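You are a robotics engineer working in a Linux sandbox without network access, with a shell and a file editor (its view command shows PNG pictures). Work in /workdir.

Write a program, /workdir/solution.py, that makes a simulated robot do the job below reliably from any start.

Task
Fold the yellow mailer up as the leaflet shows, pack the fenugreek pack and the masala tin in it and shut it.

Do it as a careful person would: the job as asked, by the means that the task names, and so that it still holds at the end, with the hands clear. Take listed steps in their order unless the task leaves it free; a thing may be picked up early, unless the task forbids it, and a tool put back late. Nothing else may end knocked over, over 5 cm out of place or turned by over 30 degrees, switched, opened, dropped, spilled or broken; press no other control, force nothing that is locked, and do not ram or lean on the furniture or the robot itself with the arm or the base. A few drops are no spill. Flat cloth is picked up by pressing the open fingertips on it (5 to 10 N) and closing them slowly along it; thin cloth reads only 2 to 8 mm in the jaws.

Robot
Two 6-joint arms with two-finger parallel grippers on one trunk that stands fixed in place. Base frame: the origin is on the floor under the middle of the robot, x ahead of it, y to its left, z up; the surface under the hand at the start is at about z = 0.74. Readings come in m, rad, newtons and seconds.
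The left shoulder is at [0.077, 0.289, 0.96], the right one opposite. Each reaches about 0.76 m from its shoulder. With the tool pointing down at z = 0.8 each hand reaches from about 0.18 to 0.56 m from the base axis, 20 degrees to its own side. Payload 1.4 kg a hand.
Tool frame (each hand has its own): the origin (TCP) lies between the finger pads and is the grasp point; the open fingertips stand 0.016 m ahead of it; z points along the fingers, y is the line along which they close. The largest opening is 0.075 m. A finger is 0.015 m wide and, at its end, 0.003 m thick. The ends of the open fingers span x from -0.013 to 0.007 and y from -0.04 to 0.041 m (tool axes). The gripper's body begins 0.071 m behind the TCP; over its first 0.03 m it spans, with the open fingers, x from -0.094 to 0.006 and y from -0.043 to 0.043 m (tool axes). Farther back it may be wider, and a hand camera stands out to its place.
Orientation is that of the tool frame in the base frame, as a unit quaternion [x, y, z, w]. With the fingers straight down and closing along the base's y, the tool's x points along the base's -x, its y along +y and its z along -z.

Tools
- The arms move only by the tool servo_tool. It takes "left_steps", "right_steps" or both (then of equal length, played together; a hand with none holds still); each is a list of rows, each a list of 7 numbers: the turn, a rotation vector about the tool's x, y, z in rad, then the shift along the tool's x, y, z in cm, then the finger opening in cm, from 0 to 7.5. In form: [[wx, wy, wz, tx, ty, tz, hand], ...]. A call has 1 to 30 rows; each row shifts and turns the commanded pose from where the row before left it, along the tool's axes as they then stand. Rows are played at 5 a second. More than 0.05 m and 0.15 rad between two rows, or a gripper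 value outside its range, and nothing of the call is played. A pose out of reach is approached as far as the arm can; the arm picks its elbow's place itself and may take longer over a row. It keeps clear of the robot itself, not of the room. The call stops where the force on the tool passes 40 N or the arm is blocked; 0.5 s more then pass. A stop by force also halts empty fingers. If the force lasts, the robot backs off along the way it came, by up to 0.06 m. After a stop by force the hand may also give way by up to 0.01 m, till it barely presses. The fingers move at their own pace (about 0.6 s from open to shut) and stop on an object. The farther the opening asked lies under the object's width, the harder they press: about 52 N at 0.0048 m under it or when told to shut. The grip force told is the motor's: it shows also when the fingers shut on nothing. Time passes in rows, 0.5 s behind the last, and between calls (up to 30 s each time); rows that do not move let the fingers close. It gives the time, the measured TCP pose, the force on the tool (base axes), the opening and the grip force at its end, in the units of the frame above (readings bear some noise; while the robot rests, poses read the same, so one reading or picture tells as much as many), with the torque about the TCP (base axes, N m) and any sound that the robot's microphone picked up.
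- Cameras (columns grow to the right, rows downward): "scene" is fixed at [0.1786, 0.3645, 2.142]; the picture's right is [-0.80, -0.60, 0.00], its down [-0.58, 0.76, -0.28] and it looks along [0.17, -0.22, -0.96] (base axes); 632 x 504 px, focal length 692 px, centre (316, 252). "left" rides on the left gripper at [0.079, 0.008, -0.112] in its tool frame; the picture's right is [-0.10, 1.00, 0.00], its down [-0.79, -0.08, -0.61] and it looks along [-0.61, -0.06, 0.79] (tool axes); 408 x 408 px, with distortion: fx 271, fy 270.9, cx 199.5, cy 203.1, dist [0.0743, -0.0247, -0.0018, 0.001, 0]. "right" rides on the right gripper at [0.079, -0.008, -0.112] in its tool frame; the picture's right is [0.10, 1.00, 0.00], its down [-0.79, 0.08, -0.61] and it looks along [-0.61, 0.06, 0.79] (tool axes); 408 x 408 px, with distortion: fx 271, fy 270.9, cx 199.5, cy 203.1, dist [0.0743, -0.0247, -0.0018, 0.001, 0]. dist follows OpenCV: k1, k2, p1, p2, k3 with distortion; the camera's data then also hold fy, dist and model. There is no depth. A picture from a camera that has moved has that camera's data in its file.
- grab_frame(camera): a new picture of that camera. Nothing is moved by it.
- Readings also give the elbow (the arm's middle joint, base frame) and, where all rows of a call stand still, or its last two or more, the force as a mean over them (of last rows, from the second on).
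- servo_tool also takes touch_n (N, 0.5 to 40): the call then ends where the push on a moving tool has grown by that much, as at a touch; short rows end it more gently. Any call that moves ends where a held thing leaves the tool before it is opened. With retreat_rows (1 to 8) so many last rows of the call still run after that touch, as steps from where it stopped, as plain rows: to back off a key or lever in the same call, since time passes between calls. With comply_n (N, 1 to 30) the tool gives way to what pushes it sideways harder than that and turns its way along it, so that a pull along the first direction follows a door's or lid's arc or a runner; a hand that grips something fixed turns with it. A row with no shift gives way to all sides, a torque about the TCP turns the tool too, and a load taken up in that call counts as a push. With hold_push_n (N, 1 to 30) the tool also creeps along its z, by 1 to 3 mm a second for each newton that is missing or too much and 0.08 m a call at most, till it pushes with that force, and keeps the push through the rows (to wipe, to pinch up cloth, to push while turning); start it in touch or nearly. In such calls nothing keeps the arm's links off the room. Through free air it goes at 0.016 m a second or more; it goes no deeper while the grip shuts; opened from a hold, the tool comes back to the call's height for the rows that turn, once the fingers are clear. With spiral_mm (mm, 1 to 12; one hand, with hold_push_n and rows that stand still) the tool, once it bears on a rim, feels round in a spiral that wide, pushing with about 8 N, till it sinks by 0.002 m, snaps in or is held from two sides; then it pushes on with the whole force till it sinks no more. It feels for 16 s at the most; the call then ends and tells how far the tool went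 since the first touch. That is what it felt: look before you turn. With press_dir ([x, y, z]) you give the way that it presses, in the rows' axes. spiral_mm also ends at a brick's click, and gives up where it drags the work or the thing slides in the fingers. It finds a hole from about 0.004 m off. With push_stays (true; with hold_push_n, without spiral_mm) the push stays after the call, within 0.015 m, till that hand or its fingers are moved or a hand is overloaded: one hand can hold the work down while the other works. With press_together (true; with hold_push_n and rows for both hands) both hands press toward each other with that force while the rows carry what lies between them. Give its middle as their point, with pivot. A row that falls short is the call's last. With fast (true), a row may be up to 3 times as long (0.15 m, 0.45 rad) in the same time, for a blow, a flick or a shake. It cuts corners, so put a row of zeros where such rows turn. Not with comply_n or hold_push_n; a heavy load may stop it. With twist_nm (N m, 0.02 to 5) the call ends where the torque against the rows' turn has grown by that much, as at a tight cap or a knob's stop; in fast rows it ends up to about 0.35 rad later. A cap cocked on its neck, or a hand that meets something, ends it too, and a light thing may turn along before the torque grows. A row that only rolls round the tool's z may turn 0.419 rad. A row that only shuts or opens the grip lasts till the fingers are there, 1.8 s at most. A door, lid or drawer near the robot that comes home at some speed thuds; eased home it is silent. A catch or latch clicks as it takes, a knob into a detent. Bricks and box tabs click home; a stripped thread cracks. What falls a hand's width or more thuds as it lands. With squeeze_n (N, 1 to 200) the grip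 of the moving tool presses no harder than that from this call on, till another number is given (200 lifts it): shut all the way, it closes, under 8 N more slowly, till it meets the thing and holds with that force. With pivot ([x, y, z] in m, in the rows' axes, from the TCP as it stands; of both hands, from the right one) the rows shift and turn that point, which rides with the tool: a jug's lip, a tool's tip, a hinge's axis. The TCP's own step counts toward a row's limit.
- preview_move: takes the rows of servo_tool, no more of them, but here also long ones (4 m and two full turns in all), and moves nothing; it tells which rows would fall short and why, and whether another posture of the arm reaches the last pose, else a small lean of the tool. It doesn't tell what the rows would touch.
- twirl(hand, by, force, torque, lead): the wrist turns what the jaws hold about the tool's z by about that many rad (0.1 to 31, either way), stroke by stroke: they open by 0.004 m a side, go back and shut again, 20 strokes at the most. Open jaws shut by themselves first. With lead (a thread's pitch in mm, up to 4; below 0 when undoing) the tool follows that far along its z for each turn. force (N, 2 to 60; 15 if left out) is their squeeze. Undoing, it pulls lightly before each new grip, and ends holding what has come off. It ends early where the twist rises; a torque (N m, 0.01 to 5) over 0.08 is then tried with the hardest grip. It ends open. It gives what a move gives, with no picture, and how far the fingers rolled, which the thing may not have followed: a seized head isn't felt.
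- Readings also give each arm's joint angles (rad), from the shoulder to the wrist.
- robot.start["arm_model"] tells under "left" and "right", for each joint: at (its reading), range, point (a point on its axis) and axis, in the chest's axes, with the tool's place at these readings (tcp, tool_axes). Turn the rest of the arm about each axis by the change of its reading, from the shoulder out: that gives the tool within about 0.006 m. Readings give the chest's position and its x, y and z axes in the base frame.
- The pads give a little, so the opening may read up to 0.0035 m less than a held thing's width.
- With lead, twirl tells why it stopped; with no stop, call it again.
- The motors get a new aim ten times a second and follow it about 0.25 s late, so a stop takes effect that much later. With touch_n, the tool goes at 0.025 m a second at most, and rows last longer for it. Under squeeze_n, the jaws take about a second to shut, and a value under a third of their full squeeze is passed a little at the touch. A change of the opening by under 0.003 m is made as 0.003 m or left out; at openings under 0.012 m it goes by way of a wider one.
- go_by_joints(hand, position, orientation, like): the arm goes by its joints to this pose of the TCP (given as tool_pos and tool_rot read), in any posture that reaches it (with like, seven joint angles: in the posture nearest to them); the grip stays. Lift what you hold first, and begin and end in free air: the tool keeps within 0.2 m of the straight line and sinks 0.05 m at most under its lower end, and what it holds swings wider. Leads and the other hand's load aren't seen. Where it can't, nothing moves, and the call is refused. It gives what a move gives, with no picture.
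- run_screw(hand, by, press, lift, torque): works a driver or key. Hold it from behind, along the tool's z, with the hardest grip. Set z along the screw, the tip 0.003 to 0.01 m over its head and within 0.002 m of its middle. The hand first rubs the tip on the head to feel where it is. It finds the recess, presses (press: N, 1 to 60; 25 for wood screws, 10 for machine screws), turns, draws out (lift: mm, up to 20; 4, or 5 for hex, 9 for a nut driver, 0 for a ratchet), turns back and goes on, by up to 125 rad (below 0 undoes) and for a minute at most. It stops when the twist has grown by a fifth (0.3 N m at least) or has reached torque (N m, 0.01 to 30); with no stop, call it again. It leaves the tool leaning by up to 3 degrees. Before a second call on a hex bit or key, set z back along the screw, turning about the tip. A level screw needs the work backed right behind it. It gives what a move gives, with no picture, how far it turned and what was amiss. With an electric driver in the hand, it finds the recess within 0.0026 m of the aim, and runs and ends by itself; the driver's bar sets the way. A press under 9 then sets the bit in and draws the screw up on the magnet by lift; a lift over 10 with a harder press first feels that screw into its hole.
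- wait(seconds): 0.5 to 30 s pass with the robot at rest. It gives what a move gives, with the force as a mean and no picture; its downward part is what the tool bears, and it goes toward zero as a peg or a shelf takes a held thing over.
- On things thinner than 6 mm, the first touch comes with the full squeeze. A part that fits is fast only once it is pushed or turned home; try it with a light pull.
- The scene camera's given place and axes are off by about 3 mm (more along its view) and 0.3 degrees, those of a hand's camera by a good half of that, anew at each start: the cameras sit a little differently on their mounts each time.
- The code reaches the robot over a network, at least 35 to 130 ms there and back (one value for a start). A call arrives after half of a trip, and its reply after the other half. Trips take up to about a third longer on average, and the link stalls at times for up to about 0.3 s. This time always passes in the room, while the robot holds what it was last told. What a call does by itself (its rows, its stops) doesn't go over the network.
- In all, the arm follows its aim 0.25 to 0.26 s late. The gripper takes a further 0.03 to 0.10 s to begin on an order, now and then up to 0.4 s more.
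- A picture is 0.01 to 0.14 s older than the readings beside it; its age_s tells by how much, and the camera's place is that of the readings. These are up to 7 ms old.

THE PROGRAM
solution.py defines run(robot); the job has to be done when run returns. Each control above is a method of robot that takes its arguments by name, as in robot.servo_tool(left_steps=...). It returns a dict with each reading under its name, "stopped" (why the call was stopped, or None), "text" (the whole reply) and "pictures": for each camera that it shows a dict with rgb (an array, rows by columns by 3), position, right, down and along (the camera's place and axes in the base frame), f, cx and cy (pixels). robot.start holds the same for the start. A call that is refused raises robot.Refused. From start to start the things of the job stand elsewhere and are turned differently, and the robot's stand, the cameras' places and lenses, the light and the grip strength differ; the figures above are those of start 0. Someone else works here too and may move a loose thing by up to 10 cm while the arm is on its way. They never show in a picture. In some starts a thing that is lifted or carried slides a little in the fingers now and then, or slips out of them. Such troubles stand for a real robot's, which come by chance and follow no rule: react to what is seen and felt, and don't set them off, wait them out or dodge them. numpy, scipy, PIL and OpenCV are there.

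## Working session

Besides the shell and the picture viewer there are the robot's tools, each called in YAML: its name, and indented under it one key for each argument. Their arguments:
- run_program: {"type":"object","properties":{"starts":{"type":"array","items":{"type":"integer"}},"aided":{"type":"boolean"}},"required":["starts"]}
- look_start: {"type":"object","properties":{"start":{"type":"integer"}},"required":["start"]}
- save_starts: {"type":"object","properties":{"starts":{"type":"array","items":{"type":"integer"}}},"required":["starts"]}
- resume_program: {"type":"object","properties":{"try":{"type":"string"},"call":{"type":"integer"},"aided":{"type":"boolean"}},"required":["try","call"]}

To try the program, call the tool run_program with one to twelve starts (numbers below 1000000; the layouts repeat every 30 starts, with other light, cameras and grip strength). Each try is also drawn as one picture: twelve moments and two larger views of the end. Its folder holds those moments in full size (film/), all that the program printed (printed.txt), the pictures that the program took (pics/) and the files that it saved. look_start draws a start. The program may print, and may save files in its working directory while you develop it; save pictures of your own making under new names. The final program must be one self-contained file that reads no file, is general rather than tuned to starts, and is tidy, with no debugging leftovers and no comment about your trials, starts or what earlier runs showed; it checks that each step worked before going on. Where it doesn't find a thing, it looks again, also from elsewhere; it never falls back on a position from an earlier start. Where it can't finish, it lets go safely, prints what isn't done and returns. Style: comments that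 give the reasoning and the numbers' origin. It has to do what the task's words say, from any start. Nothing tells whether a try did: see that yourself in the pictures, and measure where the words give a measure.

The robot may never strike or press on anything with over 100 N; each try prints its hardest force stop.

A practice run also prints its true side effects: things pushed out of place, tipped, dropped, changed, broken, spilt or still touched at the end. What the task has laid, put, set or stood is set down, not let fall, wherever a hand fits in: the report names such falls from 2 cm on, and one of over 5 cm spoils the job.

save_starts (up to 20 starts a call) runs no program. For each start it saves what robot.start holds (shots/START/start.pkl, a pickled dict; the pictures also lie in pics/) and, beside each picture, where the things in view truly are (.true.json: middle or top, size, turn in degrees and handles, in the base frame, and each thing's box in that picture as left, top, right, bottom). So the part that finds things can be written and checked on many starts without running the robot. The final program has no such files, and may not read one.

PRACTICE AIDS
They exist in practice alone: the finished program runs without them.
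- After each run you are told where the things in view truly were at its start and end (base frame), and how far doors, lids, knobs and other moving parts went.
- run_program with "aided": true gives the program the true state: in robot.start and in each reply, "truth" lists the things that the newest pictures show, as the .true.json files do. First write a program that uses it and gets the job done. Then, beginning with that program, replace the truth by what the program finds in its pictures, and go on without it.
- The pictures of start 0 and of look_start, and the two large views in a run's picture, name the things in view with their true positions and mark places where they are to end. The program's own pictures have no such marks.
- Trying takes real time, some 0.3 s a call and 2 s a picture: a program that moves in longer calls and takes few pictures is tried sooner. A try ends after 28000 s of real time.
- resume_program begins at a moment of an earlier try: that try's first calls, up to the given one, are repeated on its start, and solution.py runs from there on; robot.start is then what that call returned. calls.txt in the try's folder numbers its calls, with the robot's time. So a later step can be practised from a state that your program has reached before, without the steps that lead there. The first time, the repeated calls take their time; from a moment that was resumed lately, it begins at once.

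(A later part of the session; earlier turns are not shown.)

```bash
cd /workdir; cat src/a_geometry.py
```

```text
import cv2
import numpy as np
from scipy.spatial import cKDTree
from scipy.spatial.transform import Rotation

LEFT, RIGHT = 'left', 'right'
SIDES = (LEFT, RIGHT)
X, Y, Z = np.eye(3)
TABLE = 740.0
HALF = 1.5


# ---------------------------------------------------------------- frames
def unit(v):
    v = np.asarray(v, float)
    return v / np.maximum(np.linalg.norm(v, axis=-1, keepdims=True), 1e-12)


def cos(degrees):
    return np.cos(np.radians(degrees))


def sin(degrees):
    return np.sin(np.radians(degrees))


def frame(axes=np.eye(3), origin=(0, 0, 0)):
    axes, origin = np.asarray(axes, float), np.asarray(origin, float)
    pose = np.zeros(np.broadcast_shapes(axes.shape[:-2], origin.shape[:-1]) + (4, 4))
    pose[..., :3, :3], pose[..., :3, 3], pose[..., 3, 3] = axes, origin, 1
    return pose


def shift(by):
    return frame(origin=by)


def spin(axis, radians):
    """Rotation matrices about one unit axis."""
    k = np.cross(np.eye(3), axis)
    a = np.asarray(radians, float)[..., None, None]
    return np.eye(3) + np.sin(a) * k + (1 - np.cos(a)) * (k @ k)


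def turn(axis, degrees, about=(0, 0, 0)):
    return shift(about) @ frame(spin(axis, np.radians(degrees))) @ shift(-np.asarray(about, float))


def from_rotvec(v):
    return spin(unit(v), np.linalg.norm(v))


def to_rotvec(axes):
    return Rotation.from_matrix(axes).as_rotvec()


def moved(pose, points):
    points = np.asarray(points, float)
    if points.ndim == 1:
        return pose[..., :3, :3] @ points + pose[..., :3, 3]
    return points @ np.swapaxes(pose[..., :3, :3], -1, -2) + pose[..., None, :3, 3]


def inverse(pose):
    back = np.swapaxes(pose[..., :3, :3], -1, -2)
    return frame(back, -(back @ pose[..., :3, 3:])[..., 0])


def lying(x, y, yaw):
    """Frame of something that lies on the table, at the middle of the card's thickness."""
    x, y, yaw = np.broadcast_arrays(x, y, yaw)
    return frame(spin(Z, np.radians(yaw)), np.stack([x, y, np.full(x.shape, TABLE + HALF)], -1))


def place_of(pose):
    return np.array([pose[0, 3], pose[1, 3], np.degrees(np.arctan2(pose[1, 0], pose[0, 0]))])


# ---------------------------------------------------------------- the arms
ROOT = {LEFT: np.array([60., 300, 960]), RIGHT: np.array([60., -300, 960])}
LINKS = np.array([(20, 0, 0), (0, 0, 264), (-60, 0, 245), (0, 0, 74.)])
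WRIST = np.array([-44, 0, -166.3])
LOW = np.array([-2.58, -1.536, 0.35, -1.536, -1.536, -2.06])
HIGH = np.array([2.58, 2.06, 3.054, 1.536, 1.536, 2.06])


def joints_of(side, reading):
    q, sign = reading[side + '_joint angles'], 1 if side == RIGHT else -1
    return np.array([sign * q[0], q[1], q[3], q[4], sign * (q[5] - np.pi / 2), sign * q[6]])


def forward(side, q):
    """Tool pose and the four points shoulder, elbow, forearm's end, wrist."""
    heading = spin(Z, q[..., 0])
    points = [ROOT[side] + heading @ LINKS[0]]
    for i in (1, 2, 3):
        axes = heading @ spin(Y, q[..., 1:i + 1].sum(-1))
        points.append(points[-1] + axes @ LINKS[i])
    axes = axes @ spin(X, q[..., 4]) @ spin(Z, q[..., 5])
    return frame(axes, points[-1] - axes @ WRIST), np.stack(points, -2)


def backward(side, pose):
    """Joint angles for tool poses, and how far (rad) they stay inside the joints' ranges."""
    x, y, z = np.moveaxis(moved(pose, WRIST) - ROOT[side], -1, 0)
    heading = np.arctan2(y, x)
    m = spin(Z, -heading) @ pose[..., :3, :3]
    dip = np.arctan2(m[..., 0, 2], m[..., 2, 2]) % (2 * np.pi)
    out, up = np.hypot(x, y) - LINKS[0, 0] - LINKS[3, 2] * np.sin(dip), z - LINKS[3, 2] * np.cos(dip)
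    upper, fore = np.linalg.norm(LINKS[1:3], axis=1)
    bend = np.arccos(np.clip((out ** 2 + up ** 2 - upper ** 2 - fore ** 2) / (2 * upper * fore), -1, 1))
    shoulder = np.arctan2(out, up) - np.arctan2(fore * np.sin(bend), upper + fore * np.cos(bend))
    elbow = bend - np.arctan2(LINKS[2, 0], LINKS[2, 2])
    q = np.stack([heading, shoulder, elbow, dip - shoulder - elbow, -np.arcsin(np.clip(m[..., 1, 2], -1, 1)),
                  np.arctan2(m[..., 1, 0], m[..., 1, 1])], -1)
    return q, np.minimum(q - LOW, HIGH - q).min(-1)


def levers(side, q, point):
    """Motion (m per rad) of a point of the tool for each joint."""
    pose, at = forward(side, q)
    heading = spin(Z, q[0])
    axes = [Z] + [heading[:, 1]] * 3 + [(heading @ spin(Y, q[1:4].sum()))[:, 0], pose[:3, 2]]
    return np.cross(axes, moved(pose, point) - np.vstack([ROOT[side], at, at[3]])) / 1000


# ---------------------------------------------------------------- the hand's shape
TIP = np.array([2., 0, 16])
FINGER = np.array([(-60, -80, 24), (-43, -46, 17), (-19, -30, 7.5), (4, -13, 3.5), (16, -2, 3.)])
FINGER_BACK = 7.0
BLOCKS = np.array([[(-94, -45, -101), (8, 45, -60)], [(68, -24, -136), (100, 24, -104)],
                   [(-14, -8, -130), (70, 8, -115)], [(-76, -32, -198), (-12, 32, -100)]], float)


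def lattice(low, high, step):
    axes = [np.linspace(a, b, int(np.ceil((b - a) / step)) + 1) for a, b in zip(low, high)]
    return np.stack(np.meshgrid(*axes), -1).reshape(-1, len(axes))


CORNERS = np.vstack([lattice(a, b, 999) for a, b in BLOCKS])
BULK = np.vstack([lattice(a, b, 34) for a, b in BLOCKS])


def finger_points(opening):
    return np.array([(x, s * (opening / 2 + y), z) for s in (1, -1) for z, edge, thick in FINGER
                     for x in (edge, FINGER_BACK) for y in (0, thick)])


def finger_gap(points, opening):
    """Distance of points (tool axes) from the fingers, never overrated."""
    x, y, z = np.moveaxis(points, -1, 0)
    out = abs(y) - opening / 2
    edge, thick = np.interp(z, FINGER[:, 0], FINGER[:, 1]), np.interp(z, FINGER[:, 0], FINGER[:, 2])
    return np.maximum.reduce([z - FINGER[-1, 0], FINGER[0, 0] - z, x - FINGER_BACK, 0.75 * (edge - x),
                              -out, out - thick])


def body_gap(points):
    x, y, z = np.moveaxis(points, -1, 0)
    return np.minimum.reduce([np.maximum(np.maximum(abs(x - c[0]) - h[0], abs(y - c[1]) - h[1]), abs(z - c[2]) - h[2])
                              for c, h in zip(BLOCKS.mean(1), (BLOCKS[:, 1] - BLOCKS[:, 0]) / 2)])


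def bones(points):
    """Points along upper arm, forearm and wrist."""
    t = np.linspace(0, 1, 6)[:, None]
    return np.concatenate([points[..., i:i + 1, :] * (1 - t) + points[..., i + 1:i + 2, :] * t for i in range(3)], -2)


def trunk_gap(pose):
    """Room between the hand and the zone in front of the trunk where the robot refuses to go."""
    at = moved(pose, CORNERS)
    return (at[..., 0] - np.interp(at[..., 2], (890, 1030), (160, 105))).min(-1)


# ---------------------------------------------------------------- the blank
def mirrored(half):
    return half + [(-u, v) for u, v in half[::-1]]


def blank():
    """name: (parent, point on the crease, direction away from the crease, outline)."""
    panels = {'floor': (None, None, None, mirrored([(103.2, -61.5), (103.2, 61.5)])),
              'front wall': ('floor', (0, -61.5), (0, -1), mirrored([(100, -61.5), (100, -124.5)])),
              'back wall': ('floor', (0, 61.5), (0, 1), mirrored([(100, 61.5), (100, 125)])),
              'lid': ('back wall', (0, 125), (0, 1), mirrored([(92, 125), (92, 243)])),
              'flap': ('lid', (0, 243), (0, 1), mirrored([(87, 243), (87, 280), (81, 294), (67, 300)]))}
    ear = [(100, 66), (153, 66), (157, 70), (157, 106), (133, 119), (100, 122)]
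    for side, s in ((LEFT, -1), (RIGHT, 1)):
        for name, parent, outline in (
                ('front ear', 'front wall', [(u, -v) for u, v in ear]),
                ('back ear', 'back wall', ear),
                ('outer wall', 'floor', [(103.2, -61.5), (166.3, -61.5), (166.3, 61.5), (103.2, 61.5)]),
                ('wall top', side + ' outer wall', [(166.3, -58.5), (173, -58.5), (173, 58.5), (166.3, 58.5)]),
                ('inner wall', side + ' wall top', [(173, -58.5), (235, -56), (235, 56), (173, 58.5)]),
                ('wing', 'lid', [(92, 125), (110, 135), (130, 156), (146, 180), (146, 217), (92, 236)])):
            panels[side + ' ' + name] = (parent, (s * outline[0][0], 0), (s, 0), [(s * u, v) for u, v in outline])
    return panels


def anticlockwise(outline):
    p = np.array(outline, float)
    q = np.roll(p, -1, 0)
    return p if (p[:, 0] * q[:, 1] - p[:, 1] * q[:, 0]).sum() > 0 else p[::-1]


PANELS = blank()
NAMES = list(PANELS)
INDEX = {name: i for i, name in enumerate(NAMES)}
OUTLINE = {name: anticlockwise(panel[3]) for name, panel in PANELS.items()}
OUTWARD = {name: unit(np.roll(p, -1, 0) - p)[:, ::-1] * (1, -1) for name, p in OUTLINE.items()}


def flat(p):
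    p = np.asarray(p, float)
    return np.concatenate([p, np.zeros(p.shape[:-1] + (1,))], -1)


def crease(name):
    """A point on a panel's crease, the direction away from it and the axis it folds up about."""
    point, out = flat(PANELS[name][1]), flat(PANELS[name][2])
    return point, out, np.cross(out, Z)


def outside(name, p):
    """How far points of the flat blank lie outside a panel (below 0: inside)."""
    return (p[..., :2] @ OUTWARD[name].T - (OUTWARD[name] * OUTLINE[name]).sum(1)).max(-1)


def folded(angles):
    """Every panel's frame in the floor's."""
    poses = [np.eye(4)]
    for name in NAMES[1:]:
        point, _, axis = crease(name)
        poses.append(poses[INDEX[PANELS[name][0]]] @ turn(axis, angles.get(name, 0), point))
    return np.array(poses)


def rim(outline, step):
    """Points along an outline and its outward normals there."""
    points, normals = [], []
    for a, b in zip(outline, np.roll(outline, -1, 0)):
        count = int(np.ceil(np.linalg.norm(b - a) / step))
        points += [a + (b - a) * (i + 0.5) / count for i in range(count)]
        normals += [unit(b - a)[::-1] * (1, -1)] * count
    return flat(points), flat(normals)


def dots(name):
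    inner = lattice(OUTLINE[name].min(0), OUTLINE[name].max(0), 15)
    return np.vstack([flat(OUTLINE[name]), rim(OUTLINE[name], 8)[0], flat(inner[outside(name, inner) < -5])])


DOTS = np.vstack([dots(name) for name in NAMES])
DOT_PANEL = np.concatenate([np.full(len(dots(name)), i) for i, name in enumerate(NAMES)])


def carried(poses, panels, points):
    return (poses[panels, :3, :3] @ points[..., None])[..., 0] + poses[panels, :3, 3]


def cloud(angles):
    return carried(folded(angles), DOT_PANEL, DOTS)
```

```bash
cd /workdir; cat src/b_ways.py
```

```text
# ---------------------------------------------------------------- ways of using a hand on the box
class Trouble(Exception):
    """A step went wrong in a way that looking again and retrying may mend."""


class Ways:
    """Alternatives for one hand.  Each is a few key poses in the floor's frame, one for each stage; a stage is
    (angles of the creases, jaw opening, panels that the fingers may touch)."""

    def __init__(self, options, stages):
        self.stages = stages
        poses = np.array([o[0] for o in options]).reshape(-1, len(stages), 4, 4)
        room = np.min(moved(poses, CORNERS)[..., 2], axis=(1, 2)) - 6
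        for i, (angles, opening, touching) in enumerate(stages):
            live = np.flatnonzero(room > 1)
            points = cloud(angles)
            raised = points[:, 2] > 2
            free = ~np.isin(DOT_PANEL[raised], [INDEX[name] for name in touching])
            for part in np.array_split(live, len(live) // 100 + 1):
                local = moved(inverse(poses[part, i]), points[raised]).astype(np.float32)
                gap = np.minimum(body_gap(local).min(-1, initial=99) - 3,
                                 finger_gap(local[:, free], opening).min(-1, initial=99))
                room[part] = np.minimum(room[part], gap - HALF)
        keep = np.flatnonzero(room > 1)
        if not len(keep):
            raise Trouble('the card leaves no room for the hand')
        self.poses, self.room = poses[keep], room[keep]
        self.merit = np.minimum(self.room, 12) / 12 - np.array([options[i][1] for i in keep])
        self.details = [options[i][2] for i in keep]

    def ranked(self, side, box, spare):
        """(score, index, joints) of the ways that this arm can follow with the box there, best first."""
        poses = box @ self.poses
        q, margin = backward(side, poses)
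        margin = np.minimum(margin, 0.08 + trunk_gap(poses) / 120).min(-1, initial=9)
        smooth = abs(np.diff(q, axis=1)).max((1, 2), initial=0) < 1.7
        score = self.merit + np.minimum(margin, 0.35) / 0.35
        return [(score[i], i, q[i]) for i in np.argsort(-score) if margin[i] > spare and smooth[i]]


def pointing(along, across, tip):
    """Tool pose with the fingers along one direction, closing along another, the fingertip at a point."""
    return frame(np.array([np.cross(across, along), across, along]).T, tip) @ shift(-TIP)


def upright(heading, aside, ahead, tip=(0, 0, 0)):
    """Fingers down with the camera toward heading, then the wrist leaned toward +v (ahead) and +u (aside)."""
    lean = spin(Y, np.radians(aside)) @ spin(X, np.radians(-ahead))
    return pointing(lean @ -Z, lean @ (sin(heading), -cos(heading), 0), tip)


LEANS = [(a, b) for a in (-45, -30, -15, 0, 15, 30, 45) for b in (-40, -25, -10, 5, 20) if np.hypot(a, b) < 53]


def blend(a, b, part):
    return {name: a.get(name, 0) * (1 - part) + b.get(name, 0) * part for name in {*a, *b}}


def between(path, part):
    """The creases' angles some part of the way along a list of states."""
    i = min(int(part * (len(path) - 1)), len(path) - 2)
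    return blend(path[i], path[i + 1], part * (len(path) - 1) - i)


class Bite:
    """Open jaws across a crease that lies flat: the inner fingertip pins the card at the crease, the outer one
    bears on the free edge, and tilting the hand about the inner one levers the panel up."""

    def __init__(self, name, along, camera, lean, width, risen):
        point, self.out, axis = crease(name)
        self.point, self.camera, self.lean = point + abs(axis) * along, axis * camera, lean
        self.edge = width * cos(risen)
        self.inset = np.clip(68 - self.edge, -3, 20)
        self.inward = -np.sign(self.pose(0, 0)[:3, 1] @ self.out)

    def pose(self, tilt, height, opening=75, inset=None):
        up = Z * cos(tilt) - self.out * sin(tilt)
        along = -up * cos(self.lean) - self.camera * sin(self.lean)
        across = np.cross(along, self.camera * cos(self.lean) - up * sin(self.lean))
        inner = self.point - self.out * (self.inset if inset is None else inset) + Z * height
        return pointing(along, across, inner + across * np.sign(across @ self.out) * opening / 2)


def bite_ways(name, angles, places, width, touching):
    risen, options = angles.get(name, 0), []
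    for along in places:
        for camera in (1, -1):
            for lean in (-22, -11, 0, 12, 24, 34):
                bite = Bite(name, along, camera, lean, width, risen)
                shut = bite.edge + bite.inset
                poses = [bite.pose(-2, 1), bite.pose(20, 2, shut), bite.pose(42, 2, shut)]
                options.append((poses, abs(lean - 12) / 60, bite))
    return Ways(options, [(angles, 75, touching)] + [({**angles, name: risen + more}, shut, touching)
                                                     for more in (20, 42)])


def grasps(name, depth):
    """Tool poses on the flat blank that pinch a panel about depth deep, across any stretch of its free edge."""
    for angle in range(0, 360, 15):
        along = np.array([cos(angle), sin(angle), 0])
        for point, normal in zip(*rim(OUTLINE[name], 16)):
            tip = point + along * depth
            before = point - np.outer((3, 12, 25), along)
            if normal @ along < -0.7 and outside(name, tip) < -12 and \
                    all((outside(other, before) > 1).all() for other in NAMES):
                for across in (Z, -Z):
                    yield pointing(along, across, tip), 0.5 * (1 + normal @ along)


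def pinch_ways(name, path, entry=None, also=(), extra=None):
    """Pinch a panel and carry it through a list of states.  With entry, the open jaws come in as they would for that
    state, and shutting them bends the panel there from the first state."""
    i = INDEX[name]
    start = entry or path[0]
    parts = np.linspace(0, 1, 5)
    states = [between([start] + path[1:], part) for part in parts]
    frames = np.array([folded(state)[i] for state in states])
    first = folded(path[0])[i]
    options = []
    for grasp, cost in grasps(name, 22):
        near = frames[0] @ grasp
        near[:3, 3] += moved(first @ grasp, TIP - 10 * Z) - moved(near, TIP - 10 * Z)
        poses = [near @ shift(-40 * Z), near, *(frames @ grasp)]
        options.append((poses, cost + (extra(grasp) if extra else 0), grasp))
    return Ways(options, [(path[0], 44, also)] * 2 + [(state, 3, (name, *also)) for state in states])


def hold_ways(states, spots):
    """One shut hand presses the blank on the table, at one of these (u, v, cost)."""
    poses = [(upright(heading, *lean), np.hypot(*lean) / 150) for heading in range(0, 360, 30) for lean in LEANS]
    options = [([shift((u, v, HALF)) @ pose] * len(states), cost + more, None)
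               for u, v, cost in spots for pose, more in poses]
    return Ways(options, [(state, 0, ()) for state in states])


FINGER_EDGES = np.array([(x, y, z) for z in np.arange(16, -40, -2.)
                         for x in (np.interp(z, FINGER[:, 0], FINGER[:, 1]), FINGER_BACK)
                         for y in (0, np.interp(z, FINGER[:, 0], FINGER[:, 2]))])
SHUT_EDGES = np.vstack([FINGER_EDGES, FINGER_EDGES * (1, -1, 1)])


def behind(name, panel, spot, hand, edges=SHUT_EDGES):
    """The hand, turned as given, with its fingertip at a spot of a panel and then drawn back till it only just
    touches the panel's underside."""
    pose = shift(moved(panel, flat(spot))) @ hand
    local = moved(inverse(panel) @ pose, edges)
    depth = np.where(outside(name, local) < 0, local[..., 2], 0).max(-1) + HALF
    return shift(-depth[..., None] * panel[:3, 2]) @ pose


def push_ways(name, path, spots, touching=()):
    """Shut fingers push a panel through a list of states.  spots: (u, v) where they bear at first, and later."""
    parts = np.linspace(0, 1, 5)
    states = [between(path, part) for part in parts]
    hands = np.array([upright(heading, *lean) for heading in range(0, 360, 30) for lean in LEANS])
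    options = []
    for spot in spots:
        poses = np.stack([pushing(name, path, spot, hands, part) for part in parts], 1)
        # A finger that has to move along its own length towards the wrist would only slide off the edge.
        ways = [unit(np.subtract(*[moved(folded(between(path, part + d))[INDEX[name]], flat(spot[0]))
                                   for d in (0.01, 0)])) for part in parts]
        slip = -(hands[:, :3, 2] @ np.transpose(ways)).min(1)
        clear = shift(-10 * folded(path[0])[INDEX[name], :3, 2]) @ poses[:, :1]
        poses = np.concatenate([clear, clear, poses], 1)
        sunk = np.maximum(3 - moved(poses, TIP)[..., 2], 0)
        poses[..., 2, 3] += sunk
        poses[:, 0] = poses[:, 0] @ shift(-45 * Z)
        cost = (1 + hands[:, 2, 2]) / 2 + np.maximum(slip - 0.3, 0)
        options += [(poses[i], cost[i], (spot, hands[i])) for i in np.flatnonzero((slip < 0.75) & (sunk[:, 2] < 6))]
    return Ways(options, [(path[0], 0, ())] + [(path[0], 0, (name,))] + [(state, 0, (name, *touching)) for state in states])


def pushing(name, path, spot, hand, part):
    first, later = np.array(spot[0]), np.array(spot[-1])
    return behind(name, folded(between(path, part))[INDEX[name]], first + (later - first) * min(4 * part, 1), hand)


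class Roll:
    """The inner fingertip takes a side wall from the table up, over the top and down inside the box."""
    # outer wall, both creases of the wall top together, fingertip's distance from the upper crease, lean, opening
    KEYS = np.array([(0, 0, 50, 48, 0), (35, 25, 36, 42, 0), (70, 42, 38, 32, 0), (90, 58, 42, 18, 20),
                     (90, 92, 44, 0, 70), (90, 135, 46, 0, 70)], float)

    def __init__(self, side, angles, along, heading, ahead):
        self.side, self.angles, self.along, self.heading, self.ahead = side, angles, along, heading, ahead
        self.sign = 1 if side == RIGHT else -1
        self.keys = self.KEYS.copy()
        self.keys[0, :2] = angles.get(side + ' outer wall', 0), \
            angles.get(side + ' wall top', 0) + angles.get(side + ' inner wall', 0)

    def state(self, outer, top):
        return {**self.angles, self.side + ' outer wall': outer, self.side + ' wall top': top / 2,
                self.side + ' inner wall': top / 2}

    def at(self, step):
        """Pose, opening and state at a key, or between two."""
        outer, top, reach, lean, opening = (np.interp(step, range(len(self.keys)), column) for column in self.keys.T)
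        hand = upright(self.heading, self.sign * lean, self.ahead)
        inner = np.array([1, -np.sign(hand[0, 1] * self.sign), 1])
        gap = Y * inner * opening / 2
        name, state = self.side + ' inner wall', self.state(outer, top)
        return behind(name, folded(state)[INDEX[name]], (self.sign * (173 + reach), self.along), hand @ shift(-gap),
                      FINGER_EDGES * inner + gap), opening, state

    def squeezing(self, height):
        return upright(self.heading, 0, self.ahead, (self.sign * 100, self.along, height))


def roll_ways(side, angles):
    options, touching = [], [side + part for part in (' inner wall', ' wall top', ' outer wall', ' front ear', ' back ear')]
    for along in (-24, -12, 0, 12, 24):
        for heading in (90, -90):
            for ahead in (-35, -25, -15, -5, 5):
                roll = Roll(side, angles, along, heading, ahead)
                keys = [roll.at(i) for i in range(len(roll.keys))]
                poses = [keys[0][0] @ shift(-40 * Z)] + [key[0] for key in keys] + [roll.squeezing(24)]
                options.append((poses, abs(along) / 60 + abs(ahead) / 100, roll))
    stages = [(angles, 0, touching)] + [(state, opening, touching) for _, opening, state in keys]
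    return Ways(options, stages + [(roll.state(90, 180), 10, touching)])


def arms_gap(side, q, other_q):
    """Room between two arms, for all their postures.  The robot refuses to bring its links' axes within 125 mm."""
    pose, points = forward(side, q)
    other_pose, other_points = forward(other(side), other_q)
    links = np.linalg.norm(bones(points)[..., None, :] - bones(other_points), axis=-1).min((-1, -2)) - 112
    local = moved(inverse(pose), moved(other_pose, np.vstack([BULK, finger_points(0), finger_points(60)])))
    hands = np.minimum(body_gap(local), finger_gap(local, 0)).min(-1) - 10
    return np.minimum(links, hands)


def other(side):
    return LEFT if side == RIGHT else RIGHT


def choose(box, work, hold=None, spare=0.08, allowed=None):
    """Best (score, side, way of working, way of holding) with the box there, or None."""
    best = None
    for side in SIDES:
        workers = work.ranked(side, box, spare)
        holders = hold.ranked(other(side), box, spare) if hold and workers else []
        for score, i, q in workers[:8]:
            if allowed and not allowed(side, q):
                continue
            j = None
            if hold:
                if not holders:
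                    break
                held = np.array([h[2][0] for h in holders[:100]])
                gaps = np.min([arms_gap(other(side), held, at) for at in q], 0)
                total = np.array([h[0] for h in holders[:100]]) + np.minimum(gaps, 40) / 40 - 99 * (gaps < 13)
                score, j = score + total.max() - 3, holders[total.argmax()][1]
            if score > -50 and (best is None or score > best[0]):
                best = (score, side, i, j)
    return best
```

```bash
cd /workdir; cat src/c_motion.py
```

```text
# ---------------------------------------------------------------- moving the arms
FRICTION = np.array([7, 21, 16, 12, 15, 14]) / 1000
STIFFNESS = np.array([80, 80, 80, 10, 10, 10.])
NO_FORCE = np.zeros(3)


class Hand:
    """One arm.  goal: the joint angles it should rest at; aim: those it is told, which lie beyond the goal by the
    joints' friction and by the give that makes the wanted force."""

    def __init__(self, side, reading):
        self.side, self.opening = side, reading[side + '_gripper_width'] * 1000
        self.twist, self.offset = np.eye(3), np.zeros(3)
        self.seat = None
        self.read(reading)
        self.restart()

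    def read(self, reading):
        self.q = joints_of(self.side, reading)
        self.width = reading[self.side + '_gripper_width'] * 1000
        self.force = np.array(reading[self.side + '_ft_force'])
        self.read_pose = frame(Rotation.from_quat(reading[self.side + '_tool_rot']).as_matrix(),
                               np.array(reading[self.side + '_tool_pos']) * 1000)

    def restart(self):
        self.aim, self.goal, self.give = self.q, self.q, np.zeros(6)

    def true(self, pose):
        return frame(self.twist @ pose[..., :3, :3], pose[..., :3, 3] + self.offset)

    def pose(self):
        return self.true(self.read_pose)

    def joints_for(self, pose):
        return backward(self.side, frame(self.twist.T @ pose[:3, :3], pose[:3, 3] - self.offset))

    def track(self, stops, point, step, swing):
        """(joints, opening, give) row by row; the tool's point goes straight from stop to stop."""
        pose, opening, give, out = self.true(forward(self.side, self.goal)[0]), self.opening, self.give, []
        for target, wanted, force in stops:
            wanted = opening if wanted is None else wanted
            a, b = moved(pose, point), moved(target, point)
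            rotvec = to_rotvec(pose[:3, :3].T @ target[:3, :3])
            low = moved(target, finger_points(wanted))[:, 2].min() < TABLE + 15
            count = int(np.ceil(max(np.linalg.norm(b - a) / step, np.linalg.norm(rotvec) / swing,
                                    low * (a - b)[2] / 8, 1)))
            for part in np.arange(1, count + 1) / count:
                q, margin = self.joints_for(frame(pose[:3, :3] @ from_rotvec(rotvec * part), a + (b - a) * part)
                                            @ shift(-np.asarray(point)))
                if margin < -0.02:
                    raise Trouble(f'the {self.side} arm does not reach there')
                out.append((q, opening + (wanted - opening) * part,
                            give * (1 - part) + levers(self.side, q, point) @ force / STIFFNESS * part))
            pose, opening, give = target, wanted, out[-1][2]
        return out

    def rows(self, track):
        """A joint that moves is led by its friction; the lead builds up within the first few mrad."""
        rows = []
        for q, opening, give in track:
            lead = self.aim - self.goal - self.give
            lead = np.clip(lead + 8 * (q + give - self.goal - self.give),
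                           np.minimum(lead, -FRICTION), np.maximum(lead, FRICTION))
            self.goal, self.give, self.opening = q, give, opening
            rows += self.rows_to(q + give + lead)
        return rows

    def rows_to(self, aim):
        aim = np.clip(aim, LOW + 0.004, HIGH - 0.004)
        start, end = forward(self.side, self.aim)[0], forward(self.side, aim)[0]
        rotvec, way = to_rotvec(start[:3, :3].T @ end[:3, :3]), end[:3, 3] - start[:3, 3]
        count = int(np.ceil(max(np.linalg.norm(way) / 49, np.linalg.norm(rotvec) / 0.148, 1)))
        self.aim = aim
        return [[*map(float, rotvec / count), *map(float, way @ start[:3, :3] @ from_rotvec(rotvec * i / count) / count / 10),
                 float(np.clip(self.opening / 10, 0, 7.5))] for i in range(count)]


class Rig:
    """Both arms, and what is known of the things around them."""

    def __init__(self, robot):
        self.robot = robot
        self.hands = {side: Hand(side, robot.start) for side in SIDES}
        self.box, self.angles = np.eye(4), {}
        self.clutter = np.zeros((0, 3))
        self.random = np.random.default_rng(0)

    def heard(self, reply):
        for hand in self.hands.values():
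            hand.read(reply)

    def play(self, hand, rows, hold=2, **options):
        rows = rows + [[0.] * 6 + [float(np.clip(hand.opening / 10, 0, 7.5))]] * hold
        for i in range(0, len(rows), 30):
            reply = self.robot.servo_tool(**{hand.side + '_steps': rows[i:i + 30]}, **options)
            self.heard(reply)
            if reply['stopped'] or 'out of reach' in reply['text']:
                hand.restart()
                raise Trouble(f'the {hand.side} arm was stopped: {reply["stopped"]}')

    def move(self, hand, stops, point=TIP, step=30, swing=0.09, hold=2, **options):
        """stops: poses in the floor's frame, or (pose, opening), or (pose, opening, force in the floor's axes)."""
        stops = [(*stop, NO_FORCE)[:3] if isinstance(stop, tuple) else (stop, None, NO_FORCE) for stop in stops]
        stops = [(self.box @ pose, opening, self.box[:3, :3] @ force) for pose, opening, force in stops]
        self.play(hand, hand.rows(hand.track(stops, point, step, swing)), hold, **options)

    def wait(self, seconds):
        for part in np.diff(np.linspace(0, seconds, int(np.ceil(seconds / 30)) + 1)):
            self.heard(self.robot.wait(seconds=float(part)))

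    def at(self, hand):
        return inverse(self.box) @ hand.pose()

    def settle(self, hand, within=1.5, point=TIP):
        """Take up what the joints lack of their goal; one that has to turn back first crosses its friction."""
        way = np.sign(hand.aim - hand.goal - hand.give)
        for _ in range(4):
            lack = hand.goal - hand.q
            if np.linalg.norm(lack @ levers(hand.side, hand.q, point)) * 1000 < within:
                return
            lack *= abs(lack) > 0.0012
            back = (lack != 0) & (np.sign(lack) != way)
            way = np.where(lack != 0, np.sign(lack), way)
            self.play(hand, hand.rows_to(hand.aim + lack + back * way * FRICTION * 1.1), 1)

    def room(self, hand, q, things, opening):
        """Clearance (mm) of an arm in these postures from things, table, trunk and the other arm."""
        pose, points = forward(hand.side, q)
        pose = hand.true(pose)
        local = moved(inverse(pose), things).astype(np.float32)
        lowest = moved(pose, np.vstack([CORNERS, finger_points(opening)]))[..., 2].min(-1)
        links = cKDTree(things).query(bones(points)[..., 6:, :])[0].min(-1)
        return np.minimum.reduce([np.minimum(body_gap(local), finger_gap(local, opening)).min(-1), lowest - TABLE,
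                                  links - 40, trunk_gap(pose) + 15, np.minimum(q - LOW, HIGH - q).min(-1) * 300,
                                  arms_gap(hand.side, q, self.hands[other(hand.side)].q)])

    def route(self, hand, end, opening):
        """Straight legs in joint space to a posture, by way of up to two postures drawn at random.  The room asked
        for grows from what there is at either end to 25 mm."""
        things = np.vstack([moved(self.box, cloud(self.angles)), self.clutter])
        things = things[things[:, 2] > TABLE + 4]
        things = np.vstack([things, (0, 0, 0)])
        ends = np.array([hand.goal, end])
        weight = np.array([350, 350, 300, 200, 170, 90])
        least = np.array([self.room(hand, ends[i], things, w) for i, w in enumerate((hand.opening, opening))])

        def length(a, b):
            return np.linalg.norm((a - b) * weight, axis=-1)

        def roomy(q):
            asked = np.minimum(25, (np.minimum(least * 0.7, least - 2) + 0.15 * length(q[:, None], ends)).min(-1))
            widths = np.interp(length(q, ends[0]) / (length(q, ends[0]) + length(q, ends[1]) + 1e-6), (0.3, 0.7),
                               (hand.opening, opening))
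            return np.array([self.room(hand, one, things, w) for one, w in zip(q, widths)]) >= asked

        known = {}

        def free(a, b):
            key = a.tobytes() + b.tobytes()
            if key not in known:
                q = np.linspace(a, b, int(length(a, b) / 20) + 3)[1:-1]
                known[key] = all(roomy(q[i::4]).all() for i in (2, 0, 1, 3) if len(q) > i)
            return known[key]

        if free(*ends):
            return [end]
        for spread in (40, 80, 130):
            parts = self.random.choice((0, 0.15, 0.5, 0.85, 1), (90, 1))
            vias = ends[0] + (end - ends[0]) * parts + self.random.normal(0, spread, (90, 6)) / weight
            vias = vias[roomy(vias)]
            routes = [[a] for a in vias] + [[a, b] for a in vias for b in vias if a is not b]
            routes.sort(key=lambda way: length(np.array([ends[0], *way]), np.array([*way, end])).sum() + 60 * len(way))
            for way in routes:
                if free(ends[0], way[0]) and free(way[-1], end) and (len(way) == 1 or free(*way)):
                    return [*way, end]
        raise Trouble(f'no free way for the {hand.side} arm')

    def travel(self, hand, pose, opening, pace=1.0, **options):
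        """Through free air to a pose in the base frame; the jaws change midway."""
        end, margin = hand.joints_for(pose)
        if margin < 0:
            raise Trouble(f'the {hand.side} arm does not reach there')
        track, start = [], hand.goal
        for via in self.route(hand, end, opening):
            poses = forward(hand.side, np.linspace(start, via, 9))[0]
            count = max(np.linalg.norm(np.diff(poses[:, :3, 3], axis=0), axis=1).sum() / 42,
                        np.linalg.norm(np.diff(poses[:, :3, :3], axis=0), axis=(1, 2)).sum() / 0.18) / pace
            track += [*np.linspace(start, via, int(count) + 2)[1:], via]
            start = via
        widths = np.interp(np.linspace(0, 1, len(track)), (0.3, 0.7), (hand.opening, opening))
        self.play(hand, hand.rows([(q, w, np.zeros(6)) for q, w in zip(track, widths)]), 1, **options)
```

```bash
cd /workdir; cat src/e_job.py; cat dev/d_aid.py dev/z_run.py
```

```text
# ---------------------------------------------------------------- the job
FRONT, BACK = 'front wall', 'back wall'
SIGN = {LEFT: -1, RIGHT: 1}
FLOOR_SPOTS = [(u, v, 0) for u in (-80, -40, 0, 40, 80) for v in (-30, 25)]
WALL_SPOTS = [(u, v, 0.5) for u in (-152, 152) for v in (-25, 0, 20)]
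PLACES = np.array([(x, y, yaw) for x in range(315, 440, 15) for y in range(-40, 330, 40) for yaw in range(-118, -57, 12)], float)
HOME = np.array([365, 80, -84])


class Job(Sight):
    def plan(self, work, hold=None):
        """Choose hand and ways.  Where the box lies badly for all of them, it is first drawn to a better place."""
        for attempt in range(3):
            best = choose(self.box, work, hold)
            if attempt == 2 or (best and best[0] > work.merit.max() + (hold.merit.max() - 1 if hold else 0) + 0.35):
                break
            place = self.better_place(work, hold, best[0] + 0.2 if best else -9)
            if place is None:
                break
            self.drag(place)
        if best is None:
            raise Trouble('no way to get at it')
        note('plan %.2f %s room %.0f' % (best[0], best[1], work.room[best[2]]), hold and self.tell(hold.poses[best[3], 0]), self.tell(work.poses[best[2], 1]))
        _, side, i, j = best
        return self.hands[side], i, j

    def better_place(self, work, hold, least):
        here = place_of(self.box)
        toll = (np.linalg.norm((PLACES - here) * (1, 1, 3), axis=1) + np.linalg.norm((PLACES - HOME) * (1, 1, 3), axis=1)) / 500
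        most = work.merit.max() + 1 + (hold.merit.max() - 1 if hold else 0)
        best, worth = None, -9
        for i in np.argsort(toll):
            if most - toll[i] < worth:
                break
            if self.fits(PLACES[i]):
                found = choose(lying(*PLACES[i]), work, hold, 0.13)
                if found and found[0] > least and found[0] - toll[i] > worth:
                    best, worth = PLACES[i], found[0] - toll[i]
        return best

    def drag(self, place):
        """Draw the blank over the table by its front wall."""
        note('drag', place_of(self.box), place)
        ways = pinch_ways(FRONT, [self.angles, self.angles])
        for share in (1, 0.6, 0.3):
            goal = place_of(self.box) + (place - place_of(self.box)) * share
            found = []
            for side in SIDES:
                there = {i: (score, q) for score, i, q in ways.ranked(side, lying(*goal), 0.08)}
                found += [(score + there[i][0], side, i) for score, i, q in ways.ranked(side, self.box, 0.08)
                          if i in there and abs(q - there[i][1]).max() < 2]
            if found:
                break
        else:
            raise Trouble('no way to draw the blank along')
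        _, side, i = max(found)
        hand, poses = self.hands[side], ways.poses[i]
        self.make_way(hand, np.array([poses[1], inverse(self.box) @ lying(*goal) @ poses[1]]))
        self.travel(hand, self.box @ poses[0], 44)
        self.look(hand)
        self.pinch(hand, poses[1], poses[2])
        steps = [inverse(self.box) @ lying(*p) for p in np.linspace(place_of(self.box), goal, 4)]
        self.move(hand, [step @ poses[2] for step in steps], step=16, swing=0.06)
        self.box = lying(*goal)
        self.let_go(hand, poses[2])
        self.survey()

    def pinch(self, hand, near, held, force=NO_FORCE):
        self.move(hand, [near], step=15, hold=1)
        self.move(hand, [(near, 16), (held, 0, force)], step=5, hold=4, squeeze_n=40)
        if hand.width < 1:
            raise Trouble('the jaws shut on nothing')

    def let_go(self, hand, pose):
        self.move(hand, [(pose, 40)] * 4 + [pose @ shift(-45 * Z)], hold=0)

    def park(self, hand):
        self.travel(hand, shift((270, -SIGN[hand.side] * 400, 930)) @ upright(180, 0, 0), hand.opening)

    def make_way(self, hand, poses):
        """Send the other hand off if it is where this one will be."""
        idle = self.hands[other(hand.side)]
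        if arms_gap(hand.side, backward(hand.side, self.box @ poses)[0], idle.q).min() < 50:
            self.park(idle)

    def pin(self, hand, pose):
        self.make_way(hand, pose[None])
        self.travel(hand, self.box @ shift(25 * Z) @ pose, 0)
        self.look(hand)
        self.move(hand, [shift(8 * Z) @ pose, pose], hold=1)
        self.move(hand, [(pose, 0, -5 * Z), (pose, 0, -10 * Z), (pose, 0, -16 * Z)])

    def unpin(self, hand):
        pose = self.at(hand)
        self.move(hand, [(pose, 0, -8 * Z), pose, shift(20 * Z) @ pose], hold=0)

    def bite(self, name, places, width, touching, risen):
        ways = bite_ways(name, {**self.angles, name: risen}, places, width, touching)
        hand, i, _ = self.plan(ways)
        bite = ways.details[i]
        self.make_way(hand, ways.poses[i])
        self.travel(hand, self.box @ bite.pose(-2.3, 25 + width * sin(risen)), 75)
        self.look(hand)
        self.move(hand, [bite.pose(-2.3, 9)], step=20)
        self.settle(hand)
        point = TIP + Y * bite.inward * (11 if risen < 4 else 22)
        down, press = bite.pose(-2.3, 2.5), -16 * Z
        self.move(hand, [down, (down, 75, -3 * Z)], point, hold=1)
        self.move(hand, [(bite.pose(-2.3, 4), 75, press / 2), (bite.pose(-2.3, 4), 75, press)], point, hold=0)
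        self.move(hand, [(bite.pose(-2.3, 4), bite.edge - 9, press)], point, squeeze_n=8)
        shut = hand.width + 2
        point = TIP + Y * bite.inward * shut / 2
        inset = (bite.point - moved(self.at(hand), point)) @ bite.out
        for tilt, squeeze in ((10, 9), (42, 13 if risen < 20 else 9)):
            self.move(hand, [(bite.pose(tilt, 3.5, shut, inset), None, press)], point, swing=0.03, hold=0, squeeze_n=squeeze)
        self.move(hand, [(bite.pose(42, 4, shut, inset), 75, -5 * Z)], point, hold=3)
        self.move(hand, [bite.pose(42, 4, shut, inset), bite.pose(34, 25, shut, inset + 4), bite.pose(10, 65)], point)
        self.survey()

    def push(self, name, change, spots, holds, dwell, touching=(), spring=65):
        path = [dict(self.angles), {**self.angles, **change}]
        work = push_ways(name, path, spots, touching)
        hold = hold_ways([between(path, part) for part in (0, 0.5, 0.8, 1)], holds)
        hand, i, j = self.plan(work, hold)
        holder = self.hands[other(hand.side)]
        self.pin(holder, hold.poses[j, 0])
        self.travel(hand, self.box @ work.poses[i, 0], 0)
        self.look(hand)
        self.move(hand, [work.poses[i, 1]], step=15, hold=0)
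        (key, goal), = change.items()
        span = goal - path[0].get(key, 0)
        parts = np.linspace(0, 1, int(span / 8) + 2)
        arc = [pushing(name, path, *work.details[i], part) for part in parts]
        arc = [shift(Z * max(3 - moved(pose, TIP)[2], 0)) @ pose for pose in arc]
        self.move(hand, arc, step=14)
        self.wait(dwell)
        back = [pose for pose, part in zip(arc, parts) if (1 - part) * span < spring + 15][::-1]
        self.move(hand, back + [back[-1] @ shift(-45 * Z)], hold=0)
        self.unpin(holder)
        self.survey()

    def roll(self, side):
        work = roll_ways(side, self.angles)
        hold = hold_ways([stage[0] for stage in work.stages[1::2]],
                         [(-SIGN[side] * u, v, u / 100) for u in (20, 40, 60) for v in (-25, 0, 25)])
        hand, i, j = self.plan(work, hold)
        holder, roll = self.hands[other(hand.side)], work.details[i]
        self.pin(holder, hold.poses[j, 0])
        self.travel(hand, self.box @ work.poses[i, 0], 0)
        self.look(hand)
        self.settle(hand)
        for key in range(len(roll.keys) - 1):
            self.move(hand, [roll.at(key + part)[:2] for part in np.linspace(0, 1, 5)], step=12, hold=0)
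        return hand, holder, roll


# ---- development stand-in for the sight layer: box pose and angles from the truth
import sys,os,glob,pickle
sys.path.insert(0,'/workdir/dev')
import card as _card, vis0 as _vis
np.set_printoptions(precision=1,suppress=True,linewidth=170)
_out=open('out.txt','w'); LOG=[]
def note(*a): print(*[x for x in a if x is not None],file=_out,flush=True)
def _short(n): return ''.join(w[0] for w in n.split()).upper()
def _old(n): return {'flap':'TF','floor':'B'}.get(n,_short(n.replace('wing','lid wing')))
class Spy:
    def __init__(s,robot): s.r=robot; s.start=robot.start; s.Refused=robot.Refused; s.n=0; s.ang={}; s.things={}; s.box=None; s.tilt=None; s.take(robot.start); s.last=robot.start
    def take(s,r):
        for t in r.get('truth',[]):
            k=t['name'].replace('yellow mailer ','').replace('lid wing','wing').replace('tuck ',''); s.things[k]=t
            if 'now' in t: s.ang[k]=t['now']
            if k=='yellow mailer': s.box=lying(t['centre'][0]*1000,t['centre'][1]*1000,t['yaw']); s.tilt=t.get('tilt'); s.z=t['centre'][2]*1000
    def __getattr__(s,k):
        def call(**kw):
            r=getattr(s.r,k)(**kw); s.n+=1; s.take(r)
            if k=='grab_frame': LOG.append((s.n,kw['camera'],{a:b for a,b in s.last.items() if a!='pictures'},r,dict(s.ang),s.box))
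            else:
                s.last=r; extra=[l for l in r['text'].split('\n') if not l.startswith(('t:','left_','right_','left joints','right joints','chest','stops so'))]
                if extra or r['stopped']: note(s.n,'!!',extra)
            return r
        return call
class Sight(Rig):
    loud=True; said={}
    def keep(s):
        os.makedirs('st',exist_ok=True); d={k:v for k,v in s.__dict__.items() if k not in('robot','hands')}
        pickle.dump((d,{h:v.__dict__ for h,v in s.hands.items()},(s.robot.ang,s.robot.things)),open('st/%d.pkl'%s.robot.n,'wb'))
    def load(s,run,call):
        d,hs,(a,t)=pickle.load(open(glob.glob('/workdir/runs/%03d_*'%run)[0]+'/st/%d.pkl'%call,'rb')); s.__dict__.update(d)
        for h in hs: s.hands[h].__dict__.update(hs[h])
        s.robot.ang=dict(a); s.robot.things=t; s.robot.n=call; s.robot.box=s.box; s.robot.take(s.robot.start); s.said={}
    def tell(s,P): z=-P[:3,2]; return '[%.0f %.0f %.0f h%.0f l%.0f,%.0f]'%(*moved(P,TIP),np.degrees(np.arctan2(P[1,0],P[0,0])),np.degrees(np.arcsin(z[0])),np.degrees(np.arcsin(z[1])))
    def news(s):
        r=s.robot; o=[]; d=place_of(inverse(s.box)@r.box)
        if abs(d).max()>1.6: o.append('B(%.0f %.0f %.0f)'%tuple(d))
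        if getattr(r,'tilt',None): o.append('tilt%s'%r.tilt)
        ch={k:v for k,v in r.ang.items() if abs(v-s.said.get(k,0))>1.5}; s.said={**s.said,**ch}
        return ' '.join(o+['%s=%.0f'%(_old(k),v) for k,v in ch.items()])
    def move(s,hand,*a,**k):
        try: super().move(hand,*a,**k)
        finally:
            s.keep(); n=s.news()
            if (s.loud and not getattr(s,'dry',0)) or '=' in n: note(s.robot.n,hand.side[0],'%.0f %.0f %.0f'%tuple(moved(s.at(hand),TIP)),'F %.0f %.0f %.0f'%tuple(hand.force@s.box[:3,:3]),'w%.0f'%hand.width,n)
    def travel(s,hand,*a,**k): n=s.robot.n; super().travel(hand,*a,**k); s.keep()
    def wait(s,t): super().wait(t); s.keep()
    def survey(s):
        s.robot.grab_frame(camera='scene')
        if getattr(s,'dry',0): s.robot.box=s.box; s.robot.ang.update(s.angles)
        n=s.news(); s.box=s.robot.box; s.angles={k:v for k,v in s.robot.ang.items()}; s.keep(); note(s.robot.n,'== t=%.0f'%s.robot.last['t'],place_of(s.box),n)
    def look(s,hand):
        cam=s.robot.grab_frame(camera=hand.side)['pictures'][hand.side]; s.box=s.robot.box
        if cam is None: return
        R0,p0=_vis.campose(cam); M=inverse(hand.read_pose)@frame(R0,p0*1000); Rt,pt=M[:3,:3],M[:3,3]+hand.seat; P=s.at(hand); ang={_old(k):v for k,v in s.robot.ang.items()}
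        def model(x): Rn=from_rotvec(np.radians(x[:3]))@P[:3,:3]; return Rn@Rt,P[:3,3]+x[3:6]+Rn@pt,ang
        x,sc,good,al,sd,dbg=_card.fit(cam,model,[1.5]*3+[6]*3,(24,16,10,6,4,3,3),_card.yellowness(cam['rgb']),_card.own_mask(cam,Rt,pt,hand.width))
        Rb=s.box[:3,:3]; hand.offset=hand.offset+Rb@x[3:]; hand.twist=Rb@from_rotvec(np.radians(x[:3]))@Rb.T@hand.twist; s.keep()
        note(s.robot.n,'look',hand.side[0],x,'sd%.1f'%sd[3:].max(),'%d/%d'%(good.sum(),al.sum()))
    def fits(s,p): return 315<=p[0]<=405 and p[1]>=0
    def play(s,hand,rows,*a,**k):
        super().play(hand,rows,*a,**k)
        if getattr(s,'hist',None) is not None: s.hist.append(((hand.goal-hand.q)@levers(hand.side,hand.q,TIP)@s.box[:3,:3]*1000).round().astype(int).tolist())
    def settle(s,hand,*a,**k):
        s.hist=[((hand.goal-hand.q)@levers(hand.side,hand.q,TIP)@s.box[:3,:3]*1000).round().astype(int).tolist()]; super().settle(hand,*a,**k)
        if len(s.hist)>2: note(s.robot.n,'settle',str(s.hist).replace(' ',''))
        s.hist=None
def run(robot):
    g=Job(Spy(robot))
    try: main(g)
    except Trouble as e: note('TROUBLE',e); g.keep()
    finally: pickle.dump((robot.start,LOG),open('log.pkl','wb'))
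```

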